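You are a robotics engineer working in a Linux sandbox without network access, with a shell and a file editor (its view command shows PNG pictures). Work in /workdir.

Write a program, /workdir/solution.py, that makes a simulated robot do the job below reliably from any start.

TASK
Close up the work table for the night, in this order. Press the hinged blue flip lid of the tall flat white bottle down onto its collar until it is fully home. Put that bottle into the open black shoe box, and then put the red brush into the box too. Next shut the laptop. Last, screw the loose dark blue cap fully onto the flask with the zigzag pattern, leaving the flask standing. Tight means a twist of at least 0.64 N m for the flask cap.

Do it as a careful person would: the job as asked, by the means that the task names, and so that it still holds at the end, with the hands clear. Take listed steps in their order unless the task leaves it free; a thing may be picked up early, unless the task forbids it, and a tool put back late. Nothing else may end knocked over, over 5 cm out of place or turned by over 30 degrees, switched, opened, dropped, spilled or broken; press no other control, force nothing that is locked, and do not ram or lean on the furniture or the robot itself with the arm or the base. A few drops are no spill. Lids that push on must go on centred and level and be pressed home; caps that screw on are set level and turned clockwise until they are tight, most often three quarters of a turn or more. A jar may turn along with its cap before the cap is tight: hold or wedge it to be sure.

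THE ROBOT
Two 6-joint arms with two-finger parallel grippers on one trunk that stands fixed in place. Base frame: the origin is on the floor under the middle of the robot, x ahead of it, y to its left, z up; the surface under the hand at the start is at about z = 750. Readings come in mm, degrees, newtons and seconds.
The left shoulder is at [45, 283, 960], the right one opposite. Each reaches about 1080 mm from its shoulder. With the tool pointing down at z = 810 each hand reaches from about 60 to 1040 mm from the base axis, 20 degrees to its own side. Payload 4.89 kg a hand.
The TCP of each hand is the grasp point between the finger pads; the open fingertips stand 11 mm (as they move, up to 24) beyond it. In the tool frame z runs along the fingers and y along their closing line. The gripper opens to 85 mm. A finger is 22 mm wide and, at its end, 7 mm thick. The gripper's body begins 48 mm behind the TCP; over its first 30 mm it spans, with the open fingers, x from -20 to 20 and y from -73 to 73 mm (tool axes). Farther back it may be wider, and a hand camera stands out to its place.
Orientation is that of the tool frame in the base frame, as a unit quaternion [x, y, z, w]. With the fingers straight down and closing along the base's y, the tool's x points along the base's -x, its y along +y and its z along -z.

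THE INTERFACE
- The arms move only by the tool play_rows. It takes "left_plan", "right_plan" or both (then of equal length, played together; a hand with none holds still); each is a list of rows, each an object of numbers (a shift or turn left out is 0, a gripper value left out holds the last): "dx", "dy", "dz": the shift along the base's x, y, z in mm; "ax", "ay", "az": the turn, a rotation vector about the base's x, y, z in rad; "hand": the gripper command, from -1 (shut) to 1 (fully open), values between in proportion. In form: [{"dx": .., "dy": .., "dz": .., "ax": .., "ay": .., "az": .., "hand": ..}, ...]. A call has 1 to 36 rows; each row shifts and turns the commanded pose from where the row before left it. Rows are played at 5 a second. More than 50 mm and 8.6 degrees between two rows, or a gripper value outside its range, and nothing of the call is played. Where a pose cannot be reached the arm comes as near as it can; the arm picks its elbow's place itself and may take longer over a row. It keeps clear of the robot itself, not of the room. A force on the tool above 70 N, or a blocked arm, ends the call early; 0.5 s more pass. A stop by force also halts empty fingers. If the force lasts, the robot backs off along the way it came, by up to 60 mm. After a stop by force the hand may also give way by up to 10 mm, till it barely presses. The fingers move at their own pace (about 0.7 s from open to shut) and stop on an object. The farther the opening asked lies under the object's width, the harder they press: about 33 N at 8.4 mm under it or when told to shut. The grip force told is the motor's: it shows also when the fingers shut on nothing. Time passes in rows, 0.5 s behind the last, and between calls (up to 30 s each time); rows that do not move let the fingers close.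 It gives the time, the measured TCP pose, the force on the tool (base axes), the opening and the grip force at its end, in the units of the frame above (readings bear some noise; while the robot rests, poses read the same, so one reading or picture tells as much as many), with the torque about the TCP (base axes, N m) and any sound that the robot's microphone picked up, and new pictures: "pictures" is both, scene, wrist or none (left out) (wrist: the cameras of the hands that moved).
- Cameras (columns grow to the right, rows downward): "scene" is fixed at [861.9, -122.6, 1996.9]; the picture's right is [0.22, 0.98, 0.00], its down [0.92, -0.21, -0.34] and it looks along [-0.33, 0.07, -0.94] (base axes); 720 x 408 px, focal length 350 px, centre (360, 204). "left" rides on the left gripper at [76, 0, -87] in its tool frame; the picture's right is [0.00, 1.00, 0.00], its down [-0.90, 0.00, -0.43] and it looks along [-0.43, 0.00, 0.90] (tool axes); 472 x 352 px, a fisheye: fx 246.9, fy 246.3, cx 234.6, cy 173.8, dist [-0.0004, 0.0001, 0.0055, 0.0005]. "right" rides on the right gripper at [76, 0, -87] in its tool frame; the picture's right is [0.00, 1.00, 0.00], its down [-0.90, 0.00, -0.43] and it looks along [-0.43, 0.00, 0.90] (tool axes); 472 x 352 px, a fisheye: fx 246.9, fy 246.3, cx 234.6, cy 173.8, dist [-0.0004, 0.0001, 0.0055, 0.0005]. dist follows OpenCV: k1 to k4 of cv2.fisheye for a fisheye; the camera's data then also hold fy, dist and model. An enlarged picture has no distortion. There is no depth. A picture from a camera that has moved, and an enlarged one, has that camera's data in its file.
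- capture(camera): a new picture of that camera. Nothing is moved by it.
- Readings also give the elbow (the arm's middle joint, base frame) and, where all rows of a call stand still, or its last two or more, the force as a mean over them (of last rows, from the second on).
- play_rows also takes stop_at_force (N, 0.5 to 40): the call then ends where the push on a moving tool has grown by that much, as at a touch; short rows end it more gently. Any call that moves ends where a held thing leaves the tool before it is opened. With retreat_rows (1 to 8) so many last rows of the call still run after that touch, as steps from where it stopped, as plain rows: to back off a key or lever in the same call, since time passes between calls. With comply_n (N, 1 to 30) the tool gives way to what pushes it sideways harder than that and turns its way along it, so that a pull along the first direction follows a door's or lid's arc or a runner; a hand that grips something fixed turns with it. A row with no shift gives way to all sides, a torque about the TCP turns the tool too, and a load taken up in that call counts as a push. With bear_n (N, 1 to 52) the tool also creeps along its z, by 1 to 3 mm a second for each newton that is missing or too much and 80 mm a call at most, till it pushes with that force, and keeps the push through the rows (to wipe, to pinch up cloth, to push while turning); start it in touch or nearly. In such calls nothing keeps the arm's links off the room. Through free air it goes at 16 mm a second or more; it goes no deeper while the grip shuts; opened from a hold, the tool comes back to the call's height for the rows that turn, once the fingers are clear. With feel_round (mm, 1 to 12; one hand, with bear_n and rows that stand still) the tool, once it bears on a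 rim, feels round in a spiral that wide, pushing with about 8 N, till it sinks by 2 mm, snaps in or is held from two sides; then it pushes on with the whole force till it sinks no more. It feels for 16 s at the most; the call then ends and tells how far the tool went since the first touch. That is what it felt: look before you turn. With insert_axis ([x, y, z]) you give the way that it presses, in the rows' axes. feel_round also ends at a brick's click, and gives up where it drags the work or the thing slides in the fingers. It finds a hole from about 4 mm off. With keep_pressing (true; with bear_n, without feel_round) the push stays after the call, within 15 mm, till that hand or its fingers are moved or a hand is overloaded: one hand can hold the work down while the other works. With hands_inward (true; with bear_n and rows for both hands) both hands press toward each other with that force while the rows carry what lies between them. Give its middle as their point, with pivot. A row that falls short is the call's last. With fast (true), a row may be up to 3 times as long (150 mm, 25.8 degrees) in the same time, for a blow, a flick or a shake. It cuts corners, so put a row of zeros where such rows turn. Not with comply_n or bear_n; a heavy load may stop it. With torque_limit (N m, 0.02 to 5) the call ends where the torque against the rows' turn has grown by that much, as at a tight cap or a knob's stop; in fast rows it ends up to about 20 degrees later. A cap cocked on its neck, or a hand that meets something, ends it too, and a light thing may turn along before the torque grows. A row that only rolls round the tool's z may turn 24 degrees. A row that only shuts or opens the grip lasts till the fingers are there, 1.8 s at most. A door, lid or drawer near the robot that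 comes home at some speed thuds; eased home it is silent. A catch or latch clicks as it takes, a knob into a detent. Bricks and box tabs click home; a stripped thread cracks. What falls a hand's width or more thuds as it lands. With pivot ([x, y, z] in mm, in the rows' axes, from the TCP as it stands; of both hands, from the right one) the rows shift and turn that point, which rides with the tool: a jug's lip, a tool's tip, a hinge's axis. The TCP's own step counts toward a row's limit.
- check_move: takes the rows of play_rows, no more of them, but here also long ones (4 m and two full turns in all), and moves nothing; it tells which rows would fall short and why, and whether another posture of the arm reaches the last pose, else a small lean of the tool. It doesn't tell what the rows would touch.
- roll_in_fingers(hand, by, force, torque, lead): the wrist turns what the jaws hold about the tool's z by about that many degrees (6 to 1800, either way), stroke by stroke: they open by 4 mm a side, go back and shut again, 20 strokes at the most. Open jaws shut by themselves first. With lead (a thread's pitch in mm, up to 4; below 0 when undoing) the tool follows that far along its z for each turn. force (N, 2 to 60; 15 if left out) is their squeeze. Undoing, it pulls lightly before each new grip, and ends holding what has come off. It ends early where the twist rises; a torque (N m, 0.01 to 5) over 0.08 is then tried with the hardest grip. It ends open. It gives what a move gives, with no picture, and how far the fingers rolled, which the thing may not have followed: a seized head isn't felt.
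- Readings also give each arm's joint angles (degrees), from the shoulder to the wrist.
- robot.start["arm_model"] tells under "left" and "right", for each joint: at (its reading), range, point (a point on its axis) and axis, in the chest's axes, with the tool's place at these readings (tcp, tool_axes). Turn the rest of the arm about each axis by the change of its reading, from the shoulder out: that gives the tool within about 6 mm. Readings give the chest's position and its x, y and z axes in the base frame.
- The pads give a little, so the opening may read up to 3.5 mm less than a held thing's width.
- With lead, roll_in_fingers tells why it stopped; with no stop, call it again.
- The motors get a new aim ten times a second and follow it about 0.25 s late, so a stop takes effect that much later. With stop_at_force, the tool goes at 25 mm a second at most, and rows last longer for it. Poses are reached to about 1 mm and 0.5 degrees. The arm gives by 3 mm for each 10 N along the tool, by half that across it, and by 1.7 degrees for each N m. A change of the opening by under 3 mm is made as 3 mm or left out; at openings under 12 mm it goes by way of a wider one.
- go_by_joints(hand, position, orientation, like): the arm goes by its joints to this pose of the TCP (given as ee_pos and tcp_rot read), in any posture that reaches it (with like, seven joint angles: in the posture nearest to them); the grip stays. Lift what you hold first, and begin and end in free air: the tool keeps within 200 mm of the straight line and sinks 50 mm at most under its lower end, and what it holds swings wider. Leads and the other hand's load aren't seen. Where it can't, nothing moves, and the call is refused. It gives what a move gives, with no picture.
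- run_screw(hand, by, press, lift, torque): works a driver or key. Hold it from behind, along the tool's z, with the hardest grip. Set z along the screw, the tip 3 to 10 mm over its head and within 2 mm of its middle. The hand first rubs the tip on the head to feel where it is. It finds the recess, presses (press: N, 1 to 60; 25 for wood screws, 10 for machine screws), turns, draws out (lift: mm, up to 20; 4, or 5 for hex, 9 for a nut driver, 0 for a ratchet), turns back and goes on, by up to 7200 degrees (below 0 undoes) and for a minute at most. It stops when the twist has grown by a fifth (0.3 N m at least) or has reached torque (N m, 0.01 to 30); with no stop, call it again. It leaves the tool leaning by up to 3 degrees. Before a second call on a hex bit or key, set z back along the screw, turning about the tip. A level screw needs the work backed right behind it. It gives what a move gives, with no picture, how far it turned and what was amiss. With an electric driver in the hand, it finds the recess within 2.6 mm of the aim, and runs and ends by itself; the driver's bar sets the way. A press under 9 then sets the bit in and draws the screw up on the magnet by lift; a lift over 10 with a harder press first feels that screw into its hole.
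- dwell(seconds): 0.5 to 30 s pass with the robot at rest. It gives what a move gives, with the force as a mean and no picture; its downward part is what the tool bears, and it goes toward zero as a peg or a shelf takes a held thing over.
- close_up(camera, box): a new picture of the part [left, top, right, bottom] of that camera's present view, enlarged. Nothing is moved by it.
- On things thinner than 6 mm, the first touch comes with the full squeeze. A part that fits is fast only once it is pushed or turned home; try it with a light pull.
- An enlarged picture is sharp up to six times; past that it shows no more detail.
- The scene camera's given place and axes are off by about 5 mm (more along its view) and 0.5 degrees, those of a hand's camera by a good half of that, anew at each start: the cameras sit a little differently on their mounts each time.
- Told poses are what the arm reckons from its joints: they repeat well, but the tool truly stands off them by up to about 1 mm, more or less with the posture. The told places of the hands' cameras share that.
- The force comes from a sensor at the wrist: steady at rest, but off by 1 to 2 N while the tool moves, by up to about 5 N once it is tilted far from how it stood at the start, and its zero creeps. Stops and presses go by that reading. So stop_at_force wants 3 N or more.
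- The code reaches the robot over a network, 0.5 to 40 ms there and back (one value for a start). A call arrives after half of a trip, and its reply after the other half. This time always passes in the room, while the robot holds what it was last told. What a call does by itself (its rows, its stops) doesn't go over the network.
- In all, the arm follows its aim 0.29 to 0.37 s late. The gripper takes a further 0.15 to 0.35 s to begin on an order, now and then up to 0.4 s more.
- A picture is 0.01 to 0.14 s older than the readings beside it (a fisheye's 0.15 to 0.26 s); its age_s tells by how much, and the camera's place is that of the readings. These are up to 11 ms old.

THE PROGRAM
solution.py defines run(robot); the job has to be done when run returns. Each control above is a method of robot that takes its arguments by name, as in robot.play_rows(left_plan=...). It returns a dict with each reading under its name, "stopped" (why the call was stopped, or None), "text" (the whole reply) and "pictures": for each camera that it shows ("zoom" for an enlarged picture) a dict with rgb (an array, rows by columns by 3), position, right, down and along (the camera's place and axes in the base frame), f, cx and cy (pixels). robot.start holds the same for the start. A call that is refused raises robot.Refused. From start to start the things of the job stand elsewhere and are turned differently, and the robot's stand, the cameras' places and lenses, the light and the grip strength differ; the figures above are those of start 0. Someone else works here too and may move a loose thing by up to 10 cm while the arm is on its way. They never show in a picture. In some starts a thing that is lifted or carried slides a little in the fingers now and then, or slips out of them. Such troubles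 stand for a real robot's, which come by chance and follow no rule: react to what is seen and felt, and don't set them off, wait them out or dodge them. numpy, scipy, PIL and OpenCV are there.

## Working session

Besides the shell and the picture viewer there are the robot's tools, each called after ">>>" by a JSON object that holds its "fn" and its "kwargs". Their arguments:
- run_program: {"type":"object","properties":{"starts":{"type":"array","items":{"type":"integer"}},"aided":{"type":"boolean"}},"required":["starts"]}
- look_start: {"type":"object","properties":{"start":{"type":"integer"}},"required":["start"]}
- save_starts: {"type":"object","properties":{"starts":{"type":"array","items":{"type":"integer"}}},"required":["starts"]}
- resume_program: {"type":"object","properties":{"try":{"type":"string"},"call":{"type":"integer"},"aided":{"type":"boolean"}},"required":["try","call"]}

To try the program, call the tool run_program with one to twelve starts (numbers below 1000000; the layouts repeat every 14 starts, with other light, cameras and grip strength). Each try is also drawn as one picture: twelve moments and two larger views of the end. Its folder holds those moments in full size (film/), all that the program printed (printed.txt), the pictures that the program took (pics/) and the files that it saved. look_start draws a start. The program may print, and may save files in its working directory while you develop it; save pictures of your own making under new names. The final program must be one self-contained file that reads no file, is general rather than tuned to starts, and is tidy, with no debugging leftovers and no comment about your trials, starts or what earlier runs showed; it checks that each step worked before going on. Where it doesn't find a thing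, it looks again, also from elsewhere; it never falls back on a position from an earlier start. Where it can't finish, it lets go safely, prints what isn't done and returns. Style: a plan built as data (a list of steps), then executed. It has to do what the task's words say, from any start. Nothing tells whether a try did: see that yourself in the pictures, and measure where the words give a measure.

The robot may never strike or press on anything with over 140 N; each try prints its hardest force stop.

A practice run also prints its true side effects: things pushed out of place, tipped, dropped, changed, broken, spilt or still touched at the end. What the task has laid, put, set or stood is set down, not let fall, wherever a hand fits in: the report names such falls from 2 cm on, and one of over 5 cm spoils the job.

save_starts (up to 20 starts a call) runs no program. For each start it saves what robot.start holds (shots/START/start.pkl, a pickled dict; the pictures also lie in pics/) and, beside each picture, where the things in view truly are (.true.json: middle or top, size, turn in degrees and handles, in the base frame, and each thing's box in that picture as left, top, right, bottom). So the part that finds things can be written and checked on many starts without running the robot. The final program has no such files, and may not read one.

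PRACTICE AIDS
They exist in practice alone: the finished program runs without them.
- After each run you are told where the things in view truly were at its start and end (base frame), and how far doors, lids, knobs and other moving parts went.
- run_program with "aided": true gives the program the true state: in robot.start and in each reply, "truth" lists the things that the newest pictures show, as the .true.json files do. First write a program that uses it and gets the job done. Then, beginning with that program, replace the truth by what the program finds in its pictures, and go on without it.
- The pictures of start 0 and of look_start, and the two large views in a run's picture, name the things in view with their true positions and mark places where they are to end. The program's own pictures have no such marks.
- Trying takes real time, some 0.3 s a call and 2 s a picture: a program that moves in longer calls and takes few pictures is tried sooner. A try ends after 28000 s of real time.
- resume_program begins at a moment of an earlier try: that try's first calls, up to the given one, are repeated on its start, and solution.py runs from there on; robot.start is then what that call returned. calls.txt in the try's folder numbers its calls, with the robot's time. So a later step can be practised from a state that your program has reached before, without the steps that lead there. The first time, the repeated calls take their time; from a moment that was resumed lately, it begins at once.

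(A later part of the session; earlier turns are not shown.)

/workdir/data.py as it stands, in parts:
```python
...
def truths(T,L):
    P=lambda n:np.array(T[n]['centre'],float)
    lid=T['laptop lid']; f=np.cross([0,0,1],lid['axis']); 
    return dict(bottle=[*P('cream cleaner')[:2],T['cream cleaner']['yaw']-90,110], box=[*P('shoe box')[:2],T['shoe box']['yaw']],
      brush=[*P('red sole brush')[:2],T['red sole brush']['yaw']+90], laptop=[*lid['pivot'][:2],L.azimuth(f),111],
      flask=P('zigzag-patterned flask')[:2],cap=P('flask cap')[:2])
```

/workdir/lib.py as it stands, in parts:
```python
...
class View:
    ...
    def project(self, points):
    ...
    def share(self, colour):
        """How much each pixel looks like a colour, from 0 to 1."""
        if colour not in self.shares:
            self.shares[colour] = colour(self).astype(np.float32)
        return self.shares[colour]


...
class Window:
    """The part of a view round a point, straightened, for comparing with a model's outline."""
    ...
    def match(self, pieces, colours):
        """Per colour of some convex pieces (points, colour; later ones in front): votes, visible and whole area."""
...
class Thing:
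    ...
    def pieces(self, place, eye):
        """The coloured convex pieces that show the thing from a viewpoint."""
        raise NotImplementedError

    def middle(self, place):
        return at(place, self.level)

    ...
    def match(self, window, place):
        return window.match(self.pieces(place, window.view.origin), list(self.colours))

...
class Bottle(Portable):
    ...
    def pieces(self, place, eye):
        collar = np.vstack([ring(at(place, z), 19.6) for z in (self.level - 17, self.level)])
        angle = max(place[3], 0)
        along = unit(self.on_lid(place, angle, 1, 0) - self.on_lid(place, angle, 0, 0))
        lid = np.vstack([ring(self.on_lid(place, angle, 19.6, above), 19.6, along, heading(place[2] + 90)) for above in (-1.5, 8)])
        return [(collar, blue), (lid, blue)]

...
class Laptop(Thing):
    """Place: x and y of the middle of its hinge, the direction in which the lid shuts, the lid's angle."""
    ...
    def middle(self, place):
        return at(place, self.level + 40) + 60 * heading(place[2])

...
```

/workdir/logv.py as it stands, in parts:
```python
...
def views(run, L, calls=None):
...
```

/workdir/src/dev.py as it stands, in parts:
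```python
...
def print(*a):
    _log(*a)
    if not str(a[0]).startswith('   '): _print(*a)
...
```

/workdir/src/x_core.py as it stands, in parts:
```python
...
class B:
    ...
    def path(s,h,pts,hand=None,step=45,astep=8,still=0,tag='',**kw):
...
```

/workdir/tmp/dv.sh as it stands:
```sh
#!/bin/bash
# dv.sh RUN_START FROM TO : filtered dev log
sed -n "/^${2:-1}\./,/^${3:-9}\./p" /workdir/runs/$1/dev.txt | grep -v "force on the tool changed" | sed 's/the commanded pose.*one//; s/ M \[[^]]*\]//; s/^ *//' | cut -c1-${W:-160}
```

>>> {"fn": "run_program", "kwargs": {"starts": [0,1,2,3,4,5,6,8], "aided": true}}

```text
start 0: the program ran to its end; ended at 916 s after 466 calls; force stops 0; side effects: detail brush was pushed out of place; picture: runs/021_start0/film.png
truly, at the start (base frame, mm): cream cleaner flip lid middle [360.0, 52.0, 974.0], turned to 110.0 degrees (shut 0.0, open 150.0); cream cleaner middle [385.0, 35.0, 853.0], turned 56.0 degrees; shoe box middle [456.0, 375.0, 808.0], turned -173.0 degrees; red sole brush middle [726.0, 9.0, 770.0], turned 79.0 degrees; laptop lid middle [777.0, 268.0, 866.0], turned to 111.0 degrees (shut 0.0, open 111.0); zigzag-patterned flask middle [522.0, -465.0, 850.0], turned 49.0 degrees; foam cleaner pump middle [696.0, 77.0, 908.0], slid to -0.0 (shut 0.0, open 13.0); flask cap middle [500.0, -350.0, 761.0], turned 90.0 degrees; pump collar middle [700.0, 79.0, 823.0], turned -60.0 degrees; stiff nylon shoe brush middle [725.0, -408.0, 768.0], turned 99.0 degrees; narrow detail brush middle [732.0, -327.0, 755.0], turned 107.0 degrees
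truly, at the end (base frame, mm): cream cleaner flip lid middle [353.0, 366.0, 964.0], turned to -0.0 degrees (shut 0.0, open 150.0); cream cleaner middle [354.0, 366.0, 857.0], turned -87.0 degrees; shoe box middle [456.0, 375.0, 808.0], turned -173.0 degrees; red sole brush middle [497.0, 381.0, 774.0], turned -83.0 degrees; laptop lid middle [923.0, 228.0, 771.0], turned to -0.0 degrees (shut 0.0, open 111.0); zigzag-patterned flask middle [522.0, -463.0, 850.0], turned 42.0 degrees; flask cap middle [522.0, -463.0, 962.0], turned 73.0 degrees
truly, parts that move: cream cleaner flip lid turns from 0 (shut) to 150 (open) degrees: 110 at the start, -0 to 110 on the way, -0 at the end; laptop lid turns from 0 (shut) to 111 (open) degrees: 111 at the start, -0 to 111 on the way, -0 at the end; foam cleaner pump slides from 0 (shut) to 13 (open) mm: -0 at the start, -0 to -0 on the way, -0 at the end; laptop tab key slides from 0 (shut) to 2 (open) mm: -0 at the start, -0 to -0 on the way, -0 at the end; laptop caps key slides from 0 (shut) to 2 (open) mm: -0 at the start, -0 to -0 on the way, -0 at the end; laptop shift key slides from 0 (shut) to 2 (open) mm: -0 at the start, -0 to -0 on the way, -0 at the end; laptop ctrl key slides from 0 (shut) to 2 (open) mm: -0 at the start, -0 to -0 on the way, -0 at the end; laptop space key slides from 0 (shut) to 2 (open) mm: -0 at the start, -0 to -0 on the way, -0 at the end
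1. find the things on the table
2. press the bottle's flip lid home
  the flip lid was pressed down to +0.4 mm from home
3. put the bottle into the box
4. put the brush into the box
5. shut the laptop
  the laptop's lid was pressed down to +1.5 mm from shut
6. screw the cap onto the flask
  the cap did not run onto its thread
  the cap met a twist of 0.9 N m after 352 degrees
7. take the hands clear
Done.

start 1: the program ran to its end; ended at 623 s after 328 calls; force stops 0; side effects: none; picture: runs/021_start1/film.png
truly, at the start (base frame, mm): cream cleaner flip lid middle [514.0, 150.0, 974.0], turned to 110.0 degrees (shut 0.0, open 150.0); cream cleaner middle [543.0, 141.0, 853.0], turned 74.0 degrees; shoe box middle [435.0, 434.0, 808.0], turned -165.0 degrees; red sole brush middle [676.0, 9.0, 770.0], turned 78.0 degrees; laptop lid middle [728.0, 268.0, 866.0], turned to 111.0 degrees (shut 0.0, open 111.0); zigzag-patterned flask middle [453.0, -151.0, 850.0], turned 52.0 degrees; foam cleaner pump middle [646.0, 77.0, 908.0], slid to -0.0 (shut 0.0, open 13.0); pump collar middle [650.0, 79.0, 823.0], turned -60.0 degrees; steel bowl middle [687.0, -144.0, 798.0], turned 90.0 degrees
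truly, at the end (base frame, mm): cream cleaner flip lid middle [530.0, 463.0, 964.0], turned to -0.0 degrees (shut 0.0, open 150.0); cream cleaner middle [530.0, 463.0, 857.0], turned 106.0 degrees; shoe box middle [435.0, 434.0, 808.0], turned -165.0 degrees; red sole brush middle [400.0, 425.0, 774.0], turned -76.0 degrees; laptop lid middle [873.0, 228.0, 771.0], turned to -0.0 degrees (shut 0.0, open 111.0); zigzag-patterned flask middle [452.0, -150.0, 850.0], turned 8.0 degrees
truly, parts that move: cream cleaner flip lid turns from 0 (shut) to 150 (open) degrees: 110 at the start, -0 to 110 on the way, -0 at the end; laptop lid turns from 0 (shut) to 111 (open) degrees: 111 at the start, -0 to 111 on the way, -0 at the end; foam cleaner pump slides from 0 (shut) to 13 (open) mm: -0 at the start, -0 to -0 on the way, -0 at the end; tongue of the black right trainer turns from 0 (shut) to 50 (open) degrees: -0 at the start, -0 to -0 on the way, -0 at the end; tongue of the black left trainer turns from 0 (shut) to 50 (open) degrees: -0 at the start, -0 to -0 on the way, -0 at the end; laptop esc key slides from 0 (shut) to 2 (open) mm: -0 at the start, -0 to -0 on the way, -0 at the end; laptop f one key slides from 0 (shut) to 2 (open) mm: -0 at the start, -0 to -0 on the way, -0 at the end; laptop f two key slides from 0 (shut) to 2 (open) mm: -0 at the start, -0 to -0 on the way, -0 at the end
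1. find the things on the table
2. press the bottle's flip lid home
  the flip lid was pressed down to +0.1 mm from home
3. put the bottle into the box
4. put the brush into the box
5. shut the laptop
  the laptop's lid was pressed down to +2.0 mm from shut
6. screw the cap onto the flask
  the cap met a twist of 0.9 N m after 399 degrees
7. take the hands clear
Done.

start 2: the program ran to its end; ended at 611 s after 325 calls; force stops 0; side effects: none; picture: runs/021_start2/film.png
truly, at the start (base frame, mm): cream cleaner flip lid middle [496.0, -111.0, 974.0], turned to 110.0 degrees (shut 0.0, open 150.0); cream cleaner middle [488.0, -140.0, 853.0], turned -15.0 degrees; shoe box middle [509.0, 306.0, 808.0], turned -146.0 degrees; red sole brush middle [676.0, 9.0, 770.0], turned 78.0 degrees; laptop lid middle [728.0, 268.0, 866.0], turned to 111.0 degrees (shut 0.0, open 111.0); zigzag-patterned flask middle [412.0, -243.0, 850.0], turned -95.0 degrees; foam cleaner pump middle [646.0, 77.0, 908.0], slid to -0.0 (shut 0.0, open 13.0); pump collar middle [650.0, 79.0, 823.0], turned -60.0 degrees; foam cleaner bottle middle [650.0, 79.0, 812.0], turned -60.0 degrees; laptop grave key middle [784.0, 115.0, 765.0], slid to -0.0 (shut 0.0, open 2.0); laptop one key middle [789.0, 134.0, 765.0], slid to -0.0 (shut 0.0, open 2.0); long-handled scouring brush middle [832.0, 38.0, 767.0], turned 83.0 degrees; laptop two key middle [794.0, 152.0, 765.0], slid to -0.0 (shut 0.0, open 2.0)
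truly, at the end (base frame, mm): cream cleaner flip lid middle [425.0, 248.0, 964.0], turned to -0.0 degrees (shut 0.0, open 150.0); cream cleaner middle [425.0, 247.0, 857.0], turned 126.0 degrees; shoe box middle [509.0, 306.0, 808.0], turned -146.0 degrees; red sole brush middle [544.0, 329.0, 774.0], turned -56.0 degrees; laptop lid middle [873.0, 228.0, 771.0], turned to -0.0 degrees (shut 0.0, open 111.0); zigzag-patterned flask middle [412.0, -243.0, 850.0], turned -98.0 degrees
truly, parts that move: cream cleaner flip lid turns from 0 (shut) to 150 (open) degrees: 110 at the start, -0 to 110 on the way, -0 at the end; laptop lid turns from 0 (shut) to 111 (open) degrees: 111 at the start, -0 to 111 on the way, -0 at the end; foam cleaner pump slides from 0 (shut) to 13 (open) mm: -0 at the start, -0 to -0 on the way, -0 at the end; laptop grave key slides from 0 (shut) to 2 (open) mm: -0 at the start, -0 to -0 on the way, -0 at the end; laptop one key slides from 0 (shut) to 2 (open) mm: -0 at the start, -0 to -0 on the way, -0 at the end; laptop two key slides from 0 (shut) to 2 (open) mm: -0 at the start, -0 to -0 on the way, -0 at the end; laptop three key slides from 0 (shut) to 2 (open) mm: -0 at the start, -0 to -0 on the way, -0 at the end; laptop tab key slides from 0 (shut) to 2 (open) mm: -0 at the start, -0 to -0 on the way, -0 at the end
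1. find the things on the table
2. press the bottle's flip lid home
  the flip lid was pressed down to +0.2 mm from home
3. put the bottle into the box
4. put the brush into the box
5. shut the laptop
  the laptop's lid was pressed down to +1.1 mm from shut
6. screw the cap onto the flask
  the cap met a twist of 0.9 N m after 350 degrees
7. take the hands clear
Done.

start 3: the program ran to its end; ended at 630 s after 326 calls; force stops 0; side effects: none; picture: runs/021_start3/film.png
truly, at the start (base frame, mm): cream cleaner flip lid middle [499.0, -155.0, 974.0], turned to 110.0 degrees (shut 0.0, open 150.0); cream cleaner middle [471.0, -168.0, 853.0], turned -66.0 degrees; shoe box middle [433.0, 177.0, 808.0], turned -104.0 degrees; red sole brush middle [676.0, 9.0, 770.0], turned 79.0 degrees; laptop lid middle [727.0, 268.0, 866.0], turned to 111.0 degrees (shut 0.0, open 111.0); zigzag-patterned flask middle [345.0, -115.0, 850.0], turned -172.0 degrees; foam cleaner pump middle [646.0, 77.0, 908.0], slid to -0.0 (shut 0.0, open 13.0); pump collar middle [650.0, 79.0, 823.0], turned -60.0 degrees; foam cleaner bottle middle [650.0, 79.0, 812.0], turned -60.0 degrees; stiff nylon shoe brush middle [675.0, -408.0, 768.0], turned 99.0 degrees; narrow detail brush middle [682.0, -327.0, 755.0], turned 107.0 degrees; steel bowl middle [687.0, -143.0, 798.0], turned 90.0 degrees; tongue of the black left trainer middle [698.0, -581.0, 838.0], turned to -0.0 degrees (shut 0.0, open 50.0); horsehair shoe brush middle [671.0, -476.0, 772.0], turned 99.0 degrees; flask cap middle [450.0, -350.0, 761.0], turned 90.0 degrees
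truly, at the end (base frame, mm): cream cleaner flip lid middle [409.0, 81.0, 964.0], turned to -0.0 degrees (shut 0.0, open 150.0); cream cleaner middle [409.0, 81.0, 857.0], turned -14.0 degrees; shoe box middle [433.0, 177.0, 808.0], turned -104.0 degrees; red sole brush middle [445.0, 219.0, 774.0], turned -15.0 degrees; laptop lid middle [873.0, 228.0, 771.0], turned to -0.0 degrees (shut 0.0, open 111.0); zigzag-patterned flask middle [345.0, -115.0, 850.0], turned -176.0 degrees
truly, parts that move: cream cleaner flip lid turns from 0 (shut) to 150 (open) degrees: 110 at the start, -0 to 110 on the way, -0 at the end; laptop lid turns from 0 (shut) to 111 (open) degrees: 111 at the start, -0 to 111 on the way, -0 at the end; foam cleaner pump slides from 0 (shut) to 13 (open) mm: -0 at the start, -0 to -0 on the way, -0 at the end; tongue of the black left trainer turns from 0 (shut) to 50 (open) degrees: -0 at the start, -0 to -0 on the way, -0 at the end; laptop esc key slides from 0 (shut) to 2 (open) mm: -0 at the start, -0 to -0 on the way, -0 at the end; laptop f one key slides from 0 (shut) to 2 (open) mm: -0 at the start, -0 to -0 on the way, -0 at the end; laptop f two key slides from 0 (shut) to 2 (open) mm: -0 at the start, -0 to -0 on the way, -0 at the end; laptop grave key slides from 0 (shut) to 2 (open) mm: -0 at the start, -0 to -0 on the way, -0 at the end
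1. find the things on the table
2. press the bottle's flip lid home
  the flip lid was pressed down to +0.1 mm from home
3. put the bottle into the box
4. put the brush into the box
5. shut the laptop
  the laptop's lid was pressed down to +1.5 mm from shut
6. screw the cap onto the flask
  the cap met a twist of 0.9 N m after 352 degrees
7. take the hands clear
Done.

start 4: the program ran to its end; ended at 612 s after 343 calls; force stops 0; side effects: none; picture: runs/021_start4/film.png
truly, at the start (base frame, mm): cream cleaner flip lid middle [431.0, 110.0, 974.0], turned to 110.0 degrees (shut 0.0, open 150.0); cream cleaner middle [431.0, 79.0, 853.0], turned -1.0 degrees; shoe box middle [429.0, 289.0, 808.0], turned 103.0 degrees; red sole brush middle [676.0, 59.0, 770.0], turned 79.0 degrees; laptop lid middle [727.0, 318.0, 866.0], turned to 111.0 degrees (shut 0.0, open 111.0); zigzag-patterned flask middle [436.0, -89.0, 850.0], turned -26.0 degrees; foam cleaner pump middle [646.0, 127.0, 908.0], slid to -0.0 (shut 0.0, open 13.0); pump collar middle [650.0, 129.0, 823.0], turned -60.0 degrees; foam cleaner bottle middle [650.0, 129.0, 812.0], turned -60.0 degrees
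truly, at the end (base frame, mm): cream cleaner flip lid middle [407.0, 387.0, 964.0], turned to -0.0 degrees (shut 0.0, open 150.0); cream cleaner middle [407.0, 387.0, 857.0], turned 14.0 degrees; shoe box middle [429.0, 289.0, 808.0], turned 103.0 degrees; red sole brush middle [436.0, 257.0, 774.0], turned -167.0 degrees; laptop lid middle [873.0, 278.0, 771.0], turned to -0.0 degrees (shut 0.0, open 111.0); zigzag-patterned flask middle [436.0, -89.0, 850.0], turned -28.0 degrees; flask cap middle [436.0, -89.0, 962.0], turned 121.0 degrees; steel bowl middle [687.0, -93.0, 798.0], turned 90.0 degrees; foam cleaner pump middle [646.0, 127.0, 908.0], slid to -0.0 (shut 0.0, open 13.0); pump collar middle [650.0, 129.0, 823.0], turned -60.0 degrees; foam cleaner bottle middle [650.0, 129.0, 812.0], turned -60.0 degrees; narrow detail brush middle [682.0, -277.0, 755.0], turned 107.0 degrees
truly, parts that move: cream cleaner flip lid turns from 0 (shut) to 150 (open) degrees: 110 at the start, -0 to 110 on the way, -0 at the end; laptop lid turns from 0 (shut) to 111 (open) degrees: 111 at the start, -0 to 118.9 on the way, -0 at the end; foam cleaner pump slides from 0 (shut) to 13 (open) mm: -0 at the start, -0 to -0 on the way, -0 at the end; tongue of the black right trainer turns from 0 (shut) to 50 (open) degrees: -0 at the start, -0 to -0 on the way, -0 at the end; tongue of the black left trainer turns from 0 (shut) to 50 (open) degrees: -0 at the start, -0 to -0 on the way, -0 at the end; laptop esc key slides from 0 (shut) to 2 (open) mm: -0 at the start, -0 to -0 on the way, -0 at the end; laptop f one key slides from 0 (shut) to 2 (open) mm: -0 at the start, -0 to -0 on the way, -0 at the end; laptop grave key slides from 0 (shut) to 2 (open) mm: -0 at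 the start, -0 to -0 on the way, -0 at the end
1. find the things on the table
2. press the bottle's flip lid home
  the flip lid was pressed down to +0.1 mm from home
3. put the bottle into the box
4. put the brush into the box
  the brush is no longer where it was
5. shut the laptop
  the laptop's lid was pressed down to -4.9 mm from shut
  the check shows that it is not done
  the laptop's lid was pressed down to +1.7 mm from shut
6. screw the cap onto the flask
  the cap met a twist of 0.9 N m after 351 degrees
7. take the hands clear
Done.

start 5: the program ran to its end; ended at 550 s after 319 calls; force stops 0; side effects: none; picture: runs/021_start5/film.png
truly, at the start (base frame, mm): cream cleaner flip lid middle [389.0, -5.0, 974.0], turned to 110.0 degrees (shut 0.0, open 150.0); cream cleaner middle [415.0, 11.0, 853.0], turned 121.0 degrees; shoe box middle [397.0, 332.0, 808.0], turned -172.0 degrees; red sole brush middle [676.0, 9.0, 770.0], turned 78.0 degrees; laptop lid middle [728.0, 268.0, 866.0], turned to 111.0 degrees (shut 0.0, open 111.0); zigzag-patterned flask middle [376.0, -235.0, 850.0], turned -119.0 degrees; foam cleaner pump middle [646.0, 77.0, 908.0], slid to -0.0 (shut 0.0, open 13.0); pump collar middle [650.0, 79.0, 823.0], turned -60.0 degrees; steel bowl middle [687.0, -144.0, 798.0], turned 90.0 degrees; foam cleaner bottle middle [650.0, 79.0, 812.0], turned -60.0 degrees; flask cap middle [450.0, -350.0, 761.0], turned 90.0 degrees; narrow detail brush middle [682.0, -327.0, 755.0], turned 107.0 degrees
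truly, at the end (base frame, mm): cream cleaner flip lid middle [299.0, 316.0, 964.0], turned to -0.0 degrees (shut 0.0, open 150.0); cream cleaner middle [299.0, 316.0, 857.0], turned 99.0 degrees; shoe box middle [397.0, 332.0, 808.0], turned -172.0 degrees; red sole brush middle [437.0, 339.0, 774.0], turned -82.0 degrees; laptop lid middle [716.0, 271.0, 860.0], turned to 118.1 degrees (shut 0.0, open 111.0); zigzag-patterned flask middle [376.0, -234.0, 850.0], turned -121.0 degrees
truly, parts that move: cream cleaner flip lid turns from 0 (shut) to 150 (open) degrees: 110 at the start, -0 to 110 on the way, -0 at the end; laptop lid turns from 0 (shut) to 111 (open) degrees: 111 at the start, 111 to 118.1 on the way, 118.1 at the end; foam cleaner pump slides from 0 (shut) to 13 (open) mm: -0 at the start, -0 to -0 on the way, -0 at the end; tongue of the black right trainer turns from 0 (shut) to 50 (open) degrees: -0 at the start, -0 to -0 on the way, -0 at the end; tongue of the black left trainer turns from 0 (shut) to 50 (open) degrees: -0 at the start, -0 to -0 on the way, -0 at the end; laptop grave key slides from 0 (shut) to 2 (open) mm: -0 at the start, -0 to -0 on the way, -0 at the end; laptop one key slides from 0 (shut) to 2 (open) mm: -0 at the start, -0 to -0 on the way, -0 at the end; laptop f three key slides from 0 (shut) to 2 (open) mm: -0 at the start, -0 to -0 on the way, -0 at the end
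1. find the things on the table
2. press the bottle's flip lid home
  the flip lid was pressed down to +0.7 mm from home
3. put the bottle into the box
4. put the brush into the box
5. shut the laptop
  the laptop's lid was pressed down to -4.8 mm from shut
6. screw the cap onto the flask
  the cap met a twist of 0.9 N m after 350 degrees
7. take the hands clear
Done.

start 6: the program ran to its end; ended at 639 s after 337 calls; force stops 0; side effects: none; picture: runs/021_start6/film.png
truly, at the start (base frame, mm): cream cleaner flip lid middle [504.0, -11.0, 974.0], turned to 110.0 degrees (shut 0.0, open 150.0); cream cleaner middle [534.0, -11.0, 853.0], turned 90.0 degrees; shoe box middle [596.0, 355.0, 808.0], turned 90.0 degrees; red sole brush middle [676.0, -41.0, 770.0], turned 78.0 degrees; laptop lid middle [728.0, 218.0, 866.0], turned to 111.0 degrees (shut 0.0, open 111.0); zigzag-patterned flask middle [392.0, -107.0, 850.0], turned -31.0 degrees; foam cleaner pump middle [646.0, 27.0, 908.0], slid to -0.0 (shut 0.0, open 13.0); pump collar middle [650.0, 29.0, 823.0], turned -60.0 degrees; steel bowl middle [687.0, -194.0, 798.0], turned 90.0 degrees
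truly, at the end (base frame, mm): cream cleaner flip lid middle [596.0, 454.0, 964.0], turned to -0.0 degrees (shut 0.0, open 150.0); cream cleaner middle [596.0, 454.0, 857.0], turned -1.0 degrees; shoe box middle [596.0, 355.0, 808.0], turned 90.0 degrees; red sole brush middle [595.0, 315.0, 774.0], turned 179.0 degrees; laptop lid middle [873.0, 178.0, 771.0], turned to -0.0 degrees (shut 0.0, open 111.0); zigzag-patterned flask middle [392.0, -107.0, 850.0], turned -30.0 degrees
truly, parts that move: cream cleaner flip lid turns from 0 (shut) to 150 (open) degrees: 110 at the start, -0 to 110 on the way, -0 at the end; laptop lid turns from 0 (shut) to 111 (open) degrees: 111 at the start, -0 to 111 on the way, -0 at the end; foam cleaner pump slides from 0 (shut) to 13 (open) mm: -0 at the start, -0 to -0 on the way, -0 at the end; tongue of the black right trainer turns from 0 (shut) to 50 (open) degrees: -0 at the start, -0 to -0 on the way, -0 at the end; laptop grave key slides from 0 (shut) to 2 (open) mm: -0 at the start, -0 to -0 on the way, -0 at the end; laptop tab key slides from 0 (shut) to 2 (open) mm: -0 at the start, -0 to -0 on the way, -0 at the end; tongue of the black left trainer turns from 0 (shut) to 50 (open) degrees: -0 at the start, -0 to -0 on the way, -0 at the end; laptop one key slides from 0 (shut) to 2 (open) mm: -0 at the start, -0 to -0 on the way, -0 at the end
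1. find the things on the table
2. press the bottle's flip lid home
  the flip lid was pressed down to +0.4 mm from home
3. put the bottle into the box
4. put the brush into the box
5. shut the laptop
  the laptop's lid was pressed down to +2.1 mm from shut
6. screw the cap onto the flask
  the cap met a twist of 0.9 N m after 347 degrees
7. take the hands clear
Done.

start 8: the program ran to its end; ended at 707 s after 357 calls; force stops 0; side effects: none; picture: runs/021_start8/film.png
truly, at the start (base frame, mm): cream cleaner flip lid middle [545.0, -30.0, 974.0], turned to 110.0 degrees (shut 0.0, open 150.0); cream cleaner middle [570.0, -13.0, 853.0], turned 123.0 degrees; shoe box middle [538.0, 328.0, 808.0], turned 130.0 degrees; red sole brush middle [726.0, 9.0, 770.0], turned 78.0 degrees; laptop lid middle [778.0, 268.0, 866.0], turned to 111.0 degrees (shut 0.0, open 111.0); zigzag-patterned flask middle [434.0, -146.0, 850.0], turned -143.0 degrees; foam cleaner pump middle [696.0, 77.0, 908.0], slid to -0.0 (shut 0.0, open 13.0); pump collar middle [700.0, 79.0, 823.0], turned -60.0 degrees
truly, at the end (base frame, mm): cream cleaner flip lid middle [476.0, 405.0, 964.0], turned to -0.0 degrees (shut 0.0, open 150.0); cream cleaner middle [475.0, 405.0, 857.0], turned 39.0 degrees; shoe box middle [538.0, 328.0, 808.0], turned 130.0 degrees; red sole brush middle [570.0, 291.0, 774.0], turned -140.0 degrees; laptop lid middle [923.0, 228.0, 771.0], turned to -0.0 degrees (shut 0.0, open 111.0); zigzag-patterned flask middle [435.0, -145.0, 850.0], turned -150.0 degrees
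truly, parts that move: cream cleaner flip lid turns from 0 (shut) to 150 (open) degrees: 110 at the start, -0 to 110 on the way, -0 at the end; laptop lid turns from 0 (shut) to 111 (open) degrees: 111 at the start, -0 to 111 on the way, -0 at the end; foam cleaner pump slides from 0 (shut) to 13 (open) mm: -0 at the start, -0 to -0 on the way, -0 at the end; tongue of the black right trainer turns from 0 (shut) to 50 (open) degrees: -0 at the start, -0 to -0 on the way, -0 at the end; tongue of the black left trainer turns from 0 (shut) to 50 (open) degrees: -0 at the start, -0 to -0 on the way, -0 at the end; laptop two key slides from 0 (shut) to 2 (open) mm: -0 at the start, -0 to -0 on the way, -0 at the end; laptop three key slides from 0 (shut) to 2 (open) mm: -0 at the start, -0 to -0 on the way, -0 at the end; laptop tab key slides from 0 (shut) to 2 (open) mm: -0 at the start, -0 to -0 on the way, -0 at the end
1. find the things on the table
2. press the bottle's flip lid home
  the flip lid was pressed down to +0.1 mm from home
3. put the bottle into the box
4. put the brush into the box
  the brush is no longer where it was
5. shut the laptop
  the laptop's lid was pressed down to +2.0 mm from shut
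6. screw the cap onto the flask
  the cap met a twist of 0.9 N m after 356 degrees
7. take the hands clear
Done.
```

```bash
cd /workdir && for s in 4 5; do echo "== $s"; tmp/dv.sh 021_start$s 5 6; done; for s in 4 8; do echo "== $s";  tmp/dv.sh 021_start$s 4 5 | grep -v hold; done; grep -h "find.*laptop" runs/021_start*/dev.txt
```

```text
== 4
5. shut the laptop
[find 202] laptop 3v True q0.80 [769. 305. -16.  -3.] err [   0.4   -2.1   -0.1 -114. ]
[best] reach the laptop's lid: 70 of 20/40 ['left'] []
the laptop's lid was pressed down to -4.9 mm from shut
[find 220] laptop 3v True q0.71 [770. 298. -16. 121.] err [ 1.1 -8.7 -0.   1.6]
the check shows that it is not done
[find 229] laptop 3v True q0.71 [770. 300. -15. 120.] err [ 1.5 -6.8  0.5  1.4]
[best] reach the laptop's lid: 80 of 20/40 ['left'] []
the laptop's lid was pressed down to +1.7 mm from shut
[find 248] laptop 3v True q0.92 [772. 303. -16.  -1.] err [ 3.  -3.7  0.2 -1.4]
6. screw the cap onto the flask
== 5
5. shut the laptop
[find 206] laptop 3v True q0.81 [770. 252. -16. -11.] err [   1.2   -5.    -0.2 -122.2]
[best] reach the laptop's lid: 69 of 20/40 ['left'] []
the laptop's lid was pressed down to -4.8 mm from shut
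[find 224] laptop 3v True q0.80 [771. 252. -15.  -9.] err [   1.7   -5.2    0.3 -126.7]
6. screw the cap onto the flask
== 4
4. put the brush into the box
[find 124] box 3v True q0.73 [429. 286. 102.] err [-0.5 -2.5 -0.6]
[find 133] brush 3v True q0.83 [677.  59. 170.] err [0.9 0.3 1.5]
[best] take the brush: 23 of 38/38 ['left'] [-13]
[truth 138] red sole brush [676.0, 59.0, 770.0] -> [631.0, 63.0, 770.0] yaw 79.0->79.0 tilt 0
[still 140] brush False q0.97
[find 140] brush 1v True q0.98 [634.  62. 168.] err [ 3.1 -1.4 -0.6]
the brush is no longer where it was
[find 151] box 3v True q0.73 [428. 286. 103.] err [-0.6 -2.6  0.1]
[find 160] brush 3v True q0.81 [632.  62. 169.] err [ 1.4 -0.9  0.1]
[best] put the brush into the box: 35 of 14/16 ['left'] [0]
[best] put the brush into the box: 53 of 2/16 [] []
[find 193] brush 3v True q0.67 [435. 256. 283.] err [-0.5 -0.7  0.3]
5. shut the laptop
== 8
4. put the brush into the box
[find 130] box 3v True q0.73 [539. 327. 130.] err [ 1.  -0.8 -0.2]
[find 139] brush 3v True q0.91 [729.   8. 168.] err [ 2.7 -0.6  0.5]
[best] take the brush: -6 of 46/46 ['left'] [-13]
[best] lay the brush down: 115 of 21/31 [] []
[find 170] brush 3v True q0.86 [529. -19. 123.] err [ 1.2 -1.2 -0.1]
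[best] put the brush into the box: 60 of 11/16 ['left'] [0]
[truth 176] red sole brush [528.0, -18.0, 770.0] -> [561.0, -61.0, 770.0] yaw 33.0->33.0 tilt 0
[still 178] brush False q0.82
[find 178] brush 1v True q0.91 [562. -62. 123.] err [ 0.7 -0.5  0.1]
the brush is no longer where it was
[find 189] box 3v True q0.73 [539. 328. 130.] err [ 1.  -0.4 -0.3]
[find 199] brush 3v True q0.87 [562. -63. 123.] err [ 1.3 -1.5  0.3]
[best] put the brush into the box: 60 of 11/16 ['left'] [0]
[best] put the brush into the box: 52 of 3/16 [] []
[find 234] brush 3v True q0.82 [571. 290. 310.] err [ 0.9 -0.6 -0.5]
5. shut the laptop
    [find 32] laptop 10v True q0.89 [816. 255. -15. 111.] err [-2.8 -1.9  0.5  0.2]
    [find 210] laptop 3v True q0.79 [817. 256. -16. 111.] err [-1.6 -0.7 -0.2 -0.4]
    [find 229] laptop 3v True q0.90 [820. 256. -16.  -8.] err [ 0.5 -0.6 -0.4 -8.2]
    [find 32] laptop 10v True q0.85 [763. 252. -15. 110.] err [-5.9 -5.1  0.2 -0.8]
    [find 207] laptop 3v True q0.72 [766. 254. -16. 111.] err [-2.6 -3.4 -0.1 -0.4]
    [find 226] laptop 3v True q0.90 [769. 257. -16.  -9.] err [-0.1 -0.3  0.2 -8.6]
    [find 32] laptop 10v True q0.84 [764. 249. -14. 111.] err [-5.2 -8.   1.5  0.3]
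    [find 211] laptop 3v True q0.69 [768. 251. -15. 113.] err [-1.5 -5.9  0.5  1.6]
    [find 230] laptop 3v True q0.83 [767. 254. -15.  -3.] err [-2.2 -3.2  0.3 -3. ]
    [find 32] laptop 10v True q0.82 [763. 252. -14. 110.] err [-5.6 -4.9  1.4 -1.3]
    [find 211] laptop 3v True q0.72 [767. 254. -15. 111.] err [-2.1 -2.8  0.3 -0.3]
    [find 230] laptop 3v True q0.93 [768. 255. -16.  -8.] err [-0.6 -2.1 -0.6 -7.8]
    [find 32] laptop 10v True q0.90 [772. 301. -16. 112.] err [ 2.8 -6.3 -0.2  1.3]
    [find 202] laptop 3v True q0.80 [769. 305. -16.  -3.] err [   0.4   -2.1   -0.1 -114. ]
    [find 220] laptop 3v True q0.71 [770. 298. -16. 121.] err [ 1.1 -8.7 -0.   1.6]
    [find 229] laptop 3v True q0.71 [770. 300. -15. 120.] err [ 1.5 -6.8  0.5  1.4]
    [find 248] laptop 3v True q0.92 [772. 303. -16.  -1.] err [ 3.  -3.7  0.2 -1.4]
    [find 32] laptop 10v True q0.88 [771. 249. -16. 112.] err [ 2.4 -7.7  0.1  1.2]
    [find 206] laptop 3v True q0.81 [770. 252. -16. -11.] err [   1.2   -5.    -0.2 -122.2]
    [find 224] laptop 3v True q0.80 [771. 252. -15.  -9.] err [   1.7   -5.2    0.3 -126.7]
    [find 32] laptop 10v True q0.83 [765. 202. -16. 112.] err [-3.7 -4.9  0.1  0.7]
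    [find 215] laptop 3v True q0.74 [763. 199. -16. 111.] err [-6.3 -8.  -0.   0.1]
    [find 234] laptop 3v True q0.80 [766. 205. -16. -16.] err [ -3.   -1.6  -0.7 -15.8]
    [find 243] laptop 3v True q0.81 [767. 207. -16.  -8.] err [-1.7  0.4 -0.6 -8.4]
    [find 32] laptop 10v True q0.89 [817. 252. -16. 111.] err [-2.3 -5.2 -0.  -0. ]
    [find 243] laptop 3v True q0.78 [814. 254. -15. 110.] err [-4.7 -3.1  0.3 -1. ]
    [find 262] laptop 3v True q0.86 [820. 255. -16.  -1.] err [ 1.1 -2.   0.  -1.2]
```

```bash
cd /workdir && tmp/dv.sh 021_start0 6 7; echo; tmp/dv.sh 021_start1 6 7
```

```text
6. screw the cap onto the flask
[find 239] cap 3v True q0.87 [ 501. -350.] err [0.5 0.4]
[find 248] flask 3v True q0.84 [ 523. -465.] err [0.7 0.1]
[best] hold the flask and turn the cap: 112 of 18/72 ['left'] [-68]
[best] take the cap: 58 of 19/19 ['right'] [0]
[hold 262 t=489.2] cap tcp [ 501. -349.  781.] w 64.8 g 32.9 F [0.3, 0.5, -0.3] in hand [ 0. -0.  9.] tilt 1
[hold 263 t=490.3] cap tcp [ 500. -349.  806.] w 64.8 g 32.4 F [0.5, 0.5, -0.5] in hand [-0. -0.  9.] tilt 1
[best] lay the cap down: 98 of 37/42 [] []
[hold 264 t=499.0] cap tcp [ 830. -320.  837.] w 64.8 g 32.8 F [0.0, 0.3, 0.4] in hand [ 0. -0. 10.] tilt 1
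[hold 265 t=500.1] cap tcp [ 830. -320.  796.] w 64.8 g 32.4 F [-0.4, 0.4, 0.0] in hand [ 0. -0.  9.] tilt 1
[hold 266 t=501.1] cap tcp [ 830. -320.  799.] w 64.8 g 32.6 F [0.2, 0.3, 0.0] in hand [ 0. -0. 10.] tilt 1
[hold 267 t=503.4] cap tcp [ 830. -320.  781.] w 64.8 g 33.0 F [0.6, 0.1, 1.4] in hand [ 0. -0. 10.] tilt 1
[hold 268 t=504.7] cap tcp [ 830. -320.  781.] w 82.4 g 0.2 F [0.7, 0.1, 0.3] in hand [-0. -1. 14.] tilt 11
[best] take the cap: 47 of 16/24 [] [0]
[truth 310] flask cap [831.0, -320.0, 768.0] -> [839.0, -336.0, 766.0] yaw 88.0->101.0 tilt 8
[truth 311] flask cap [839.0, -336.0, 766.0] -> [845.0, -330.0, 766.0] yaw 101.0->97.0 tilt 8
[hold 312 t=566.8] cap tcp [ 830. -320.  781.] w 63.7 g 32.3 F [0.3, 0.6, -0.7] in hand [19.  0.  3.] tilt 8
[hold 313 t=568.0] cap tcp [ 831. -320.  807.] w 63.7 g 32.6 F [0.4, 0.6, -0.4] in hand [19.  0.  3.] tilt 7
[hold 314 t=574.2] cap tcp [ 522. -464. 1012.] w 63.7 g 32.2 F [0.4, 1.0, -0.1] in hand [20. -0.  3.] tilt 7
[hold 315 t=575.5] cap tcp [ 524. -465.  998.] w 63.7 g 32.0 F [0.6, 0.4, 0.2] in hand [19.  0.  3.] tilt 8
[hold 316 t=576.4] cap tcp [ 524. -465.  998.] w 63.7 g 32.4 F [1.0, 0.5, 0.1] in hand [19.  0.  3.] tilt 7
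[hold 317 t=577.3] cap tcp [ 523. -465.  998.] w 63.7 g 32.7 F [0.9, 0.8, -0.2] in hand [19.  0.  3.] tilt 7
[hold 318 t=578.2] cap tcp [ 523. -464.  997.] w 63.7 g 32.6 F [0.9, 0.5, 0.1] in hand [20.  0.  3.] tilt 8
[hold 319 t=582.2] cap tcp [ 523. -465.  968.] w 63.7 g 32.7 F [0.6, 0.9, 0.6] in hand [19. -0.  3.] tilt 7
touched True [ 0.  -0.1 18.5] [0.6, 0.9, 0.6]
[truth 320] zigzag-patterned flask [523.0, -465.0, 850.0] -> [522.0, -463.0, 851.0] yaw 49.0->45.0 tilt 1
[truth 320] flask cap [525.0, -484.0, 966.0] -> [534.0, -449.0, 966.0] yaw 41.0->-178.0 tilt 8
wind 220 [-0.3 -0.2 18.9] [-0.3, -2.2, 5.8] [-0.08, 0.31, 0.11]
[truth 321] flask cap [534.0, -449.0, 966.0] -> [534.0, -449.0, 962.0] yaw -178.0->-178.0 tilt 1
[truth 322] flask cap [534.0, -449.0, 962.0] -> [515.0, -458.0, 962.0] yaw -178.0->-141.0 tilt 1
[truth 324] flask cap [515.0, -458.0, 962.0] -> [523.0, -457.0, 962.0] yaw -141.0->-140.0 tilt 1
[truth 325] flask cap [523.0, -457.0, 962.0] -> [520.0, -471.0, 962.0] yaw -140.0->1.0 tilt 0
wind 439 [ 1.1 -0.3 23.7] [0.0, -0.8, 6.9] [-0.19, 0.27, 0.11]
[truth 329] flask cap [520.0, -471.0, 962.0] -> [522.0, -471.0, 962.0] yaw 0.0->0.0 tilt 1
[truth 330] flask cap [522.0, -471.0, 962.0] -> [526.0, -459.0, 961.0] yaw 0.0->141.0 tilt 0
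wind 659 [-0.6  0.9 22.3] [0.0, 0.6, 5.6] [-0.04, 0.09, 0.1]
[truth 334] flask cap [526.0, -459.0, 962.0] -> [522.0, -458.0, 962.0] yaw 141.0->139.0 tilt 0
[truth 337] flask cap [522.0, -458.0, 962.0] -> [526.0, -460.0, 962.0] yaw 139.0->140.0 tilt 0
[truth 338] flask cap [526.0, -460.0, 962.0] -> [523.0, -471.0, 962.0] yaw 140.0->0.0 tilt 0
wind 439 [-0.8 -0.3 24.7] [0.3, 0.6, 0.4] [-0.12, 0.01, 0.01]
[truth 339] flask cap [523.0, -471.0, 962.0] -> [523.0, -471.0, 1001.0] yaw 0.0->0.0 tilt 0
the cap did not run onto its thread
[hold 340 t=668.9] flask tcp [ 521. -462.  861.] w 84.8 g 0.1 F [2.2, 0.4, 0.8] in hand [10.  0.  5.] tilt 0
[hold 341 t=671.4] flask tcp [ 461. -358.  911.] w 84.8 g 0.1 F [1.8, -0.6, 0.7] in hand [ 10.  -0. 135.] tilt 0
[best] lay the cap down: 115 of 34/42 [] []
[hold 344 t=685.7] cap tcp [ 500. -259.  797.] w 64.3 g 32.4 F [0.3, 0.9, 0.0] in hand [ 6.  1. 13.] tilt 0
[hold 345 t=686.6] cap tcp [ 500. -260.  799.] w 64.3 g 31.9 F [0.4, 0.5, -0.5] in hand [ 6.  1. 13.] tilt 0
[hold 346 t=689.4] cap tcp [ 500. -260.  775.] w 64.3 g 31.6 F [1.0, 0.9, 1.0] in hand [ 6.  1. 13.] tilt 0
[hold 347 t=690.7] cap tcp [ 500. -260.  775.] w 81.9 g 0.1 F [0.4, 0.5, 0.2] in hand [ 6.  1. 14.] tilt 0
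[find 358] cap 3v True q0.85 [ 501. -266.] err [0.7 0.3]
[find 367] flask 3v True q0.84 [ 522. -463.] err [ 0.1 -0.3]
[best] hold the flask and turn the cap: 112 of 18/72 ['left'] [-68]
[best] take the cap: 60 of 23/23 ['right'] [0]
[hold 381 t=742.0] cap tcp [ 501. -265.  781.] w 64.8 g 31.4 F [0.2, 1.1, -0.6] in hand [ 0.  1. 10.] tilt 1
[hold 382 t=743.1] cap tcp [ 500. -266.  806.] w 64.8 g 31.5 F [1.2, 1.0, -0.6] in hand [ 1.  1. 10.] tilt 1
[best] lay the cap down: 99 of 37/42 [] []
[hold 383 t=751.4] cap tcp [590. 100. 797.] w 64.8 g 32.1 F [0.8, 1.1, 0.2] in hand [ 0.  1. 10.] tilt 1
[hold 384 t=752.3] cap tcp [590. 100. 800.] w 64.8 g 31.6 F [0.8, 1.5, 0.2] in hand [ 0.  1. 10.] tilt 1
[hold 385 t=755.1] cap tcp [590. 100. 772.] w 64.8 g 31.5 F [0.7, 1.2, 1.3] in hand [ 1.  1. 10.] tilt 1
[hold 386 t=756.4] cap tcp [590. 100. 772.] w 82.4 g 0.0 F [0.8, 1.0, 0.4] in hand [ 1.  1. 11.] tilt 0
[best] take the cap: 51 of 16/24 [] [0]
[hold 430 t=823.7] cap tcp [590. 101. 781.] w 64.8 g 32.2 F [0.6, 0.6, -1.0] in hand [ 0. -1. 10.] tilt 0
[hold 431 t=824.8] cap tcp [591.  99. 806.] w 64.8 g 32.5 F [0.6, 0.6, -0.5] in hand [ 1.  0. 11.] tilt 0
[hold 432 t=832.8] cap tcp [ 567. -396. 1006.] w 64.8 g 32.5 F [1.4, 1.1, -0.5] in hand [ 1. -0. 11.] tilt 0
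[hold 433 t=834.3] cap tcp [ 522. -464. 1011.] w 64.8 g 32.4 F [1.2, 1.0, -0.3] in hand [ 0.  0. 11.] tilt 0
[hold 434 t=835.4] cap tcp [ 522. -462.  998.] w 64.8 g 32.4 F [1.2, 0.4, 0.0] in hand [ 0.  0. 11.] tilt 0
[hold 435 t=836.3] cap tcp [ 522. -464.  998.] w 64.8 g 32.1 F [0.9, 1.0, -0.6] in hand [ 0.  0. 11.] tilt 0
[hold 436 t=837.2] cap tcp [ 522. -464.  998.] w 64.8 g 32.4 F [0.9, 1.1, -0.1] in hand [ 0.  0. 11.] tilt 0
[hold 437 t=838.1] cap tcp [ 523. -463.  998.] w 64.8 g 32.6 F [0.7, 1.2, -0.5] in hand [ 1. -0. 10.] tilt 0
[hold 438 t=841.5] cap tcp [ 523. -463.  977.] w 64.8 g 32.8 F [0.6, 0.5, 1.2] in hand [-0. -0. 11.] tilt 0
touched True [ 0.5  0.1 26.6] [0.6, 0.5, 1.2]
[truth 439] flask cap [523.0, -463.0, 966.0] -> [522.0, -463.0, 963.0] yaw 65.0->-155.0 tilt 0
wind 220 [ 0.1 -0.  24.2] [0.3, -0.3, 3.3] [-0.01, 0.45, 0.08]
[truth 444] flask cap [522.0, -463.0, 963.0] -> [522.0, -463.0, 962.0] yaw -155.0->84.0 tilt 0
[call 444 t=866.5] stopped in row 22 (right hand): the torque grew by the amount asked; the commanded pose is now the measured on 
wind 341 [ 0.  -0.2 23.9] [0.9, 1.1, 0.7] [-0.12, 0.16, -0.53]
[truth 450] flask cap [522.0, -463.0, 962.0] -> [522.0, -463.0, 962.0] yaw 84.0->73.0 tilt 0
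[call 450 t=884.0] stopped in row 23 (right hand): the torque grew by the amount asked; the commanded pose is now the measured on 
wind 352 [-0.2  0.3 24.9] [0.8, 0.9, 0.3] [-0.16, 0.11, 0.05]
[hold 453 t=888.2] flask tcp [ 521. -461.  861.] w 84.8 g 0.2 F [2.9, 0.1, 1.6] in hand [9. 0. 6.] tilt 0
[hold 454 t=890.8] flask tcp [ 465. -354.  909.] w 84.8 g 0.1 F [2.8, -0.5, 1.1] in hand [ 10.   0. 137.] tilt 0
the cap met a twist of 0.9 N m after 352 degrees
[find 465] cap 3v True q0.87 [ 522. -463.] err [0.5 0.1]
7. take the hands clear

6. screw the cap onto the flask
[find 237] cap 3v True q0.80 [ 450. -350.] err [0.2 0. ]
[find 246] flask 3v True q0.84 [ 453. -151.] err [ 0.1 -0.3]
[best] hold the flask and turn the cap: 137 of 53/144 ['left'] [-68]
[best] take the cap: 58 of 18/24 [] [0]
[hold 288 t=509.3] cap tcp [ 450. -350.  781.] w 65.0 g 27.7 F [0.0, 1.2, -0.7] in hand [-0. -0. 10.] tilt 1
[hold 289 t=510.4] cap tcp [ 450. -350.  806.] w 65.0 g 27.4 F [-0.3, 1.4, -0.4] in hand [-0. -0.  9.] tilt 1
[hold 290 t=515.1] cap tcp [ 454. -151. 1012.] w 65.0 g 27.6 F [0.0, 1.1, -0.5] in hand [-0.  1. 10.] tilt 1
[hold 291 t=516.4] cap tcp [ 453. -152.  998.] w 65.0 g 27.5 F [0.1, 1.1, -0.1] in hand [-1.  1.  9.] tilt 1
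[hold 292 t=517.3] cap tcp [ 453. -151.  998.] w 65.0 g 27.2 F [0.1, 1.3, -0.3] in hand [-0.  0.  9.] tilt 1
[hold 293 t=518.2] cap tcp [ 453. -152.  997.] w 65.0 g 27.4 F [0.2, 1.2, -0.3] in hand [-1.  1.  9.] tilt 1
[hold 294 t=519.1] cap tcp [ 452. -150.  999.] w 65.0 g 27.8 F [-0.3, 1.0, -0.4] in hand [ 0.  1. 10.] tilt 1
[hold 295 t=522.4] cap tcp [ 453. -152.  976.] w 65.0 g 27.2 F [0.4, 1.5, 0.7] in hand [-0.  1. 10.] tilt 0
touched True [-0.2 -0.3 25.6] [0.4, 1.5, 0.7]
[truth 296] flask cap [452.0, -152.0, 966.0] -> [453.0, -152.0, 963.0] yaw 104.0->-115.0 tilt 0
wind 219 [-0.2  0.2 23.3] [-0.9, 2.9, 6.4] [-0.17, 0.05, 0.04]
[truth 301] flask cap [453.0, -151.0, 963.0] -> [453.0, -152.0, 962.0] yaw -115.0->124.0 tilt 0
[call 301 t=547.9] stopped in row 22 (right hand): the torque grew by the amount asked; the commanded pose is now the measured on 
wind 340 [-0.7 -0.6 21.4] [-0.4, 1.3, 1.2] [-0.19, -0.05, -0.51]
[truth 307] zigzag-patterned flask [453.0, -152.0, 850.0] -> [453.0, -151.0, 850.0] yaw 51.0->42.0 tilt 0
[truth 307] flask cap [453.0, -152.0, 962.0] -> [453.0, -151.0, 962.0] yaw 124.0->106.0 tilt 0
wind 358 [-0.5  0.8 25.2] [-1.0, 0.9, 0.1] [-0.09, -0.06, 0.35]
[truth 309] zigzag-patterned flask [453.0, -151.0, 850.0] -> [452.0, -151.0, 850.0] yaw 42.0->32.0 tilt 0
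[truth 309] flask cap [453.0, -151.0, 962.0] -> [452.0, -151.0, 962.0] yaw 106.0->91.0 tilt 0
wind 374 [-0.5 -0.  25.4] [-1.2, 0.3, -0.3] [-0.14, -0.01, 1.14]
[truth 311] zigzag-patterned flask [452.0, -151.0, 850.0] -> [453.0, -150.0, 850.0] yaw 32.0->14.0 tilt 0
[truth 311] flask cap [452.0, -151.0, 962.0] -> [453.0, -151.0, 962.0] yaw 91.0->72.0 tilt 0
wind 393 [-0.1  0.1 25.6] [-1.5, 2.7, 0.1] [-0.17, 0.0, 0.3]
[truth 313] zigzag-patterned flask [453.0, -150.0, 850.0] -> [452.0, -150.0, 850.0] yaw 14.0->8.0 tilt 0
[truth 313] flask cap [453.0, -151.0, 962.0] -> [452.0, -150.0, 962.0] yaw 72.0->66.0 tilt 0
[call 313 t=591.7] stopped in row 13 (right hand): the torque grew by the amount asked; the commanded pose is now the measured on 
wind 399 [-1.1  1.2 25.5] [-0.8, 1.5, 0.2] [-0.19, -0.02, 0.05]
[hold 316 t=595.7] flask tcp [ 452. -150.  862.] w 85.1 g 0.1 F [0.6, -0.8, 0.7] in hand [11. -0.  5.] tilt 0
[hold 317 t=598.2] flask tcp [362. -69. 911.] w 85.1 g 0.1 F [0.4, -0.9, -0.2] in hand [ 11.   0. 135.] tilt 0
the cap met a twist of 0.9 N m after 399 degrees
[find 327] cap 3v True q0.80 [ 452. -149.] err [-0.4  0.7]
7. take the hands clear
```

```bash
cd /workdir && grep -ho " g [0-9.]*" runs/02[01]_*/dev.txt | awk '$2>20{print int($2)}' | sort -n | uniq -c | tr '\n' ' '; cat > tmp/t40.py <<'E'
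import sys; sys.path.insert(0,'.')
import lib as L, logv, numpy as np, cv2, data
np.set_printoptions(precision=1,suppress=True,linewidth=200)
rows=[]
for run,calls in (('021_start4',range(194,203)),('021_start5',range(198,207))):
  vs=logv.views(run,L,calls); top=[];bot=[]
  for v in vs:
    b=L.Laptop(); b.place=np.array(data.truths(v.T,L)['laptop'],float)
    im=v.raw.copy()
    for pts,c in b.pieces(b.place,v.origin):
        cv2.polylines(im,[cv2.convexHull(v.project(pts).astype(np.int32))],True,(0,255,0),1)
    top.append(im[:,:,::-1]); bot.append(np.dstack([v.share(L.pale)*200,v.seen*60,v.share(L.dark)*255]).astype(np.uint8))
    w=L.Window(v,b.middle(b.place),b.extent)
    print(run,v.n,b.match(w,b.place).round().tolist(),b.match(w,[*b.place[:3],0]).round().tolist(),(v.origin-b.position).round())
  rows.append(np.hstack(top+bot[:1]))
cv2.imwrite('tmp/m.png',cv2.resize(np.vstack(rows),None,fx=0.75,fy=0.75,interpolation=cv2.INTER_AREA))
E
python tmp/t40.py
```

```text
     28 22      22 23      18 24       6 25      22 27      21 28       9 29      20 30      11 31      34 32       4 33      26 36       5 37       2 39      21 40 021_start4 196 [[3974.0, 5717.0, 5893.0], [3636.0, 3700.0, 3808.0]] [[3925.0, 5021.0, 5021.0], [0.0, 0.0, 0.0]] [ 23.  79. 477.]
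021_start4 199 [[4145.0, 5642.0, 5642.0], [3099.0, 3148.0, 3148.0]] [[3990.0, 4960.0, 4960.0], [0.0, 0.0, 0.0]] [-47.  -4. 477.]
021_start4 202 [[3889.0, 5934.0, 5971.0], [3888.0, 3973.0, 3973.0]] [[4033.0, 5119.0, 5119.0], [0.0, 0.0, 0.0]] [ -10. -106.  477.]
021_start5 200 [[3117.0, 5050.0, 5050.0], [2131.0, 2132.0, 2132.0]] [[3398.0, 4636.0, 4636.0], [0.0, 0.0, 0.0]] [-12. 219. 413.]
021_start5 203 [[3727.0, 5635.0, 5635.0], [3129.0, 3130.0, 3130.0]] [[3852.0, 4957.0, 4957.0], [0.0, 0.0, 0.0]] [-47.   2. 476.]
021_start5 206 [[3585.0, 5190.0, 5190.0], [2407.0, 2408.0, 2408.0]] [[3837.0, 4721.0, 4721.0], [0.0, 0.0, 0.0]] [-112. -206.  414.]
```

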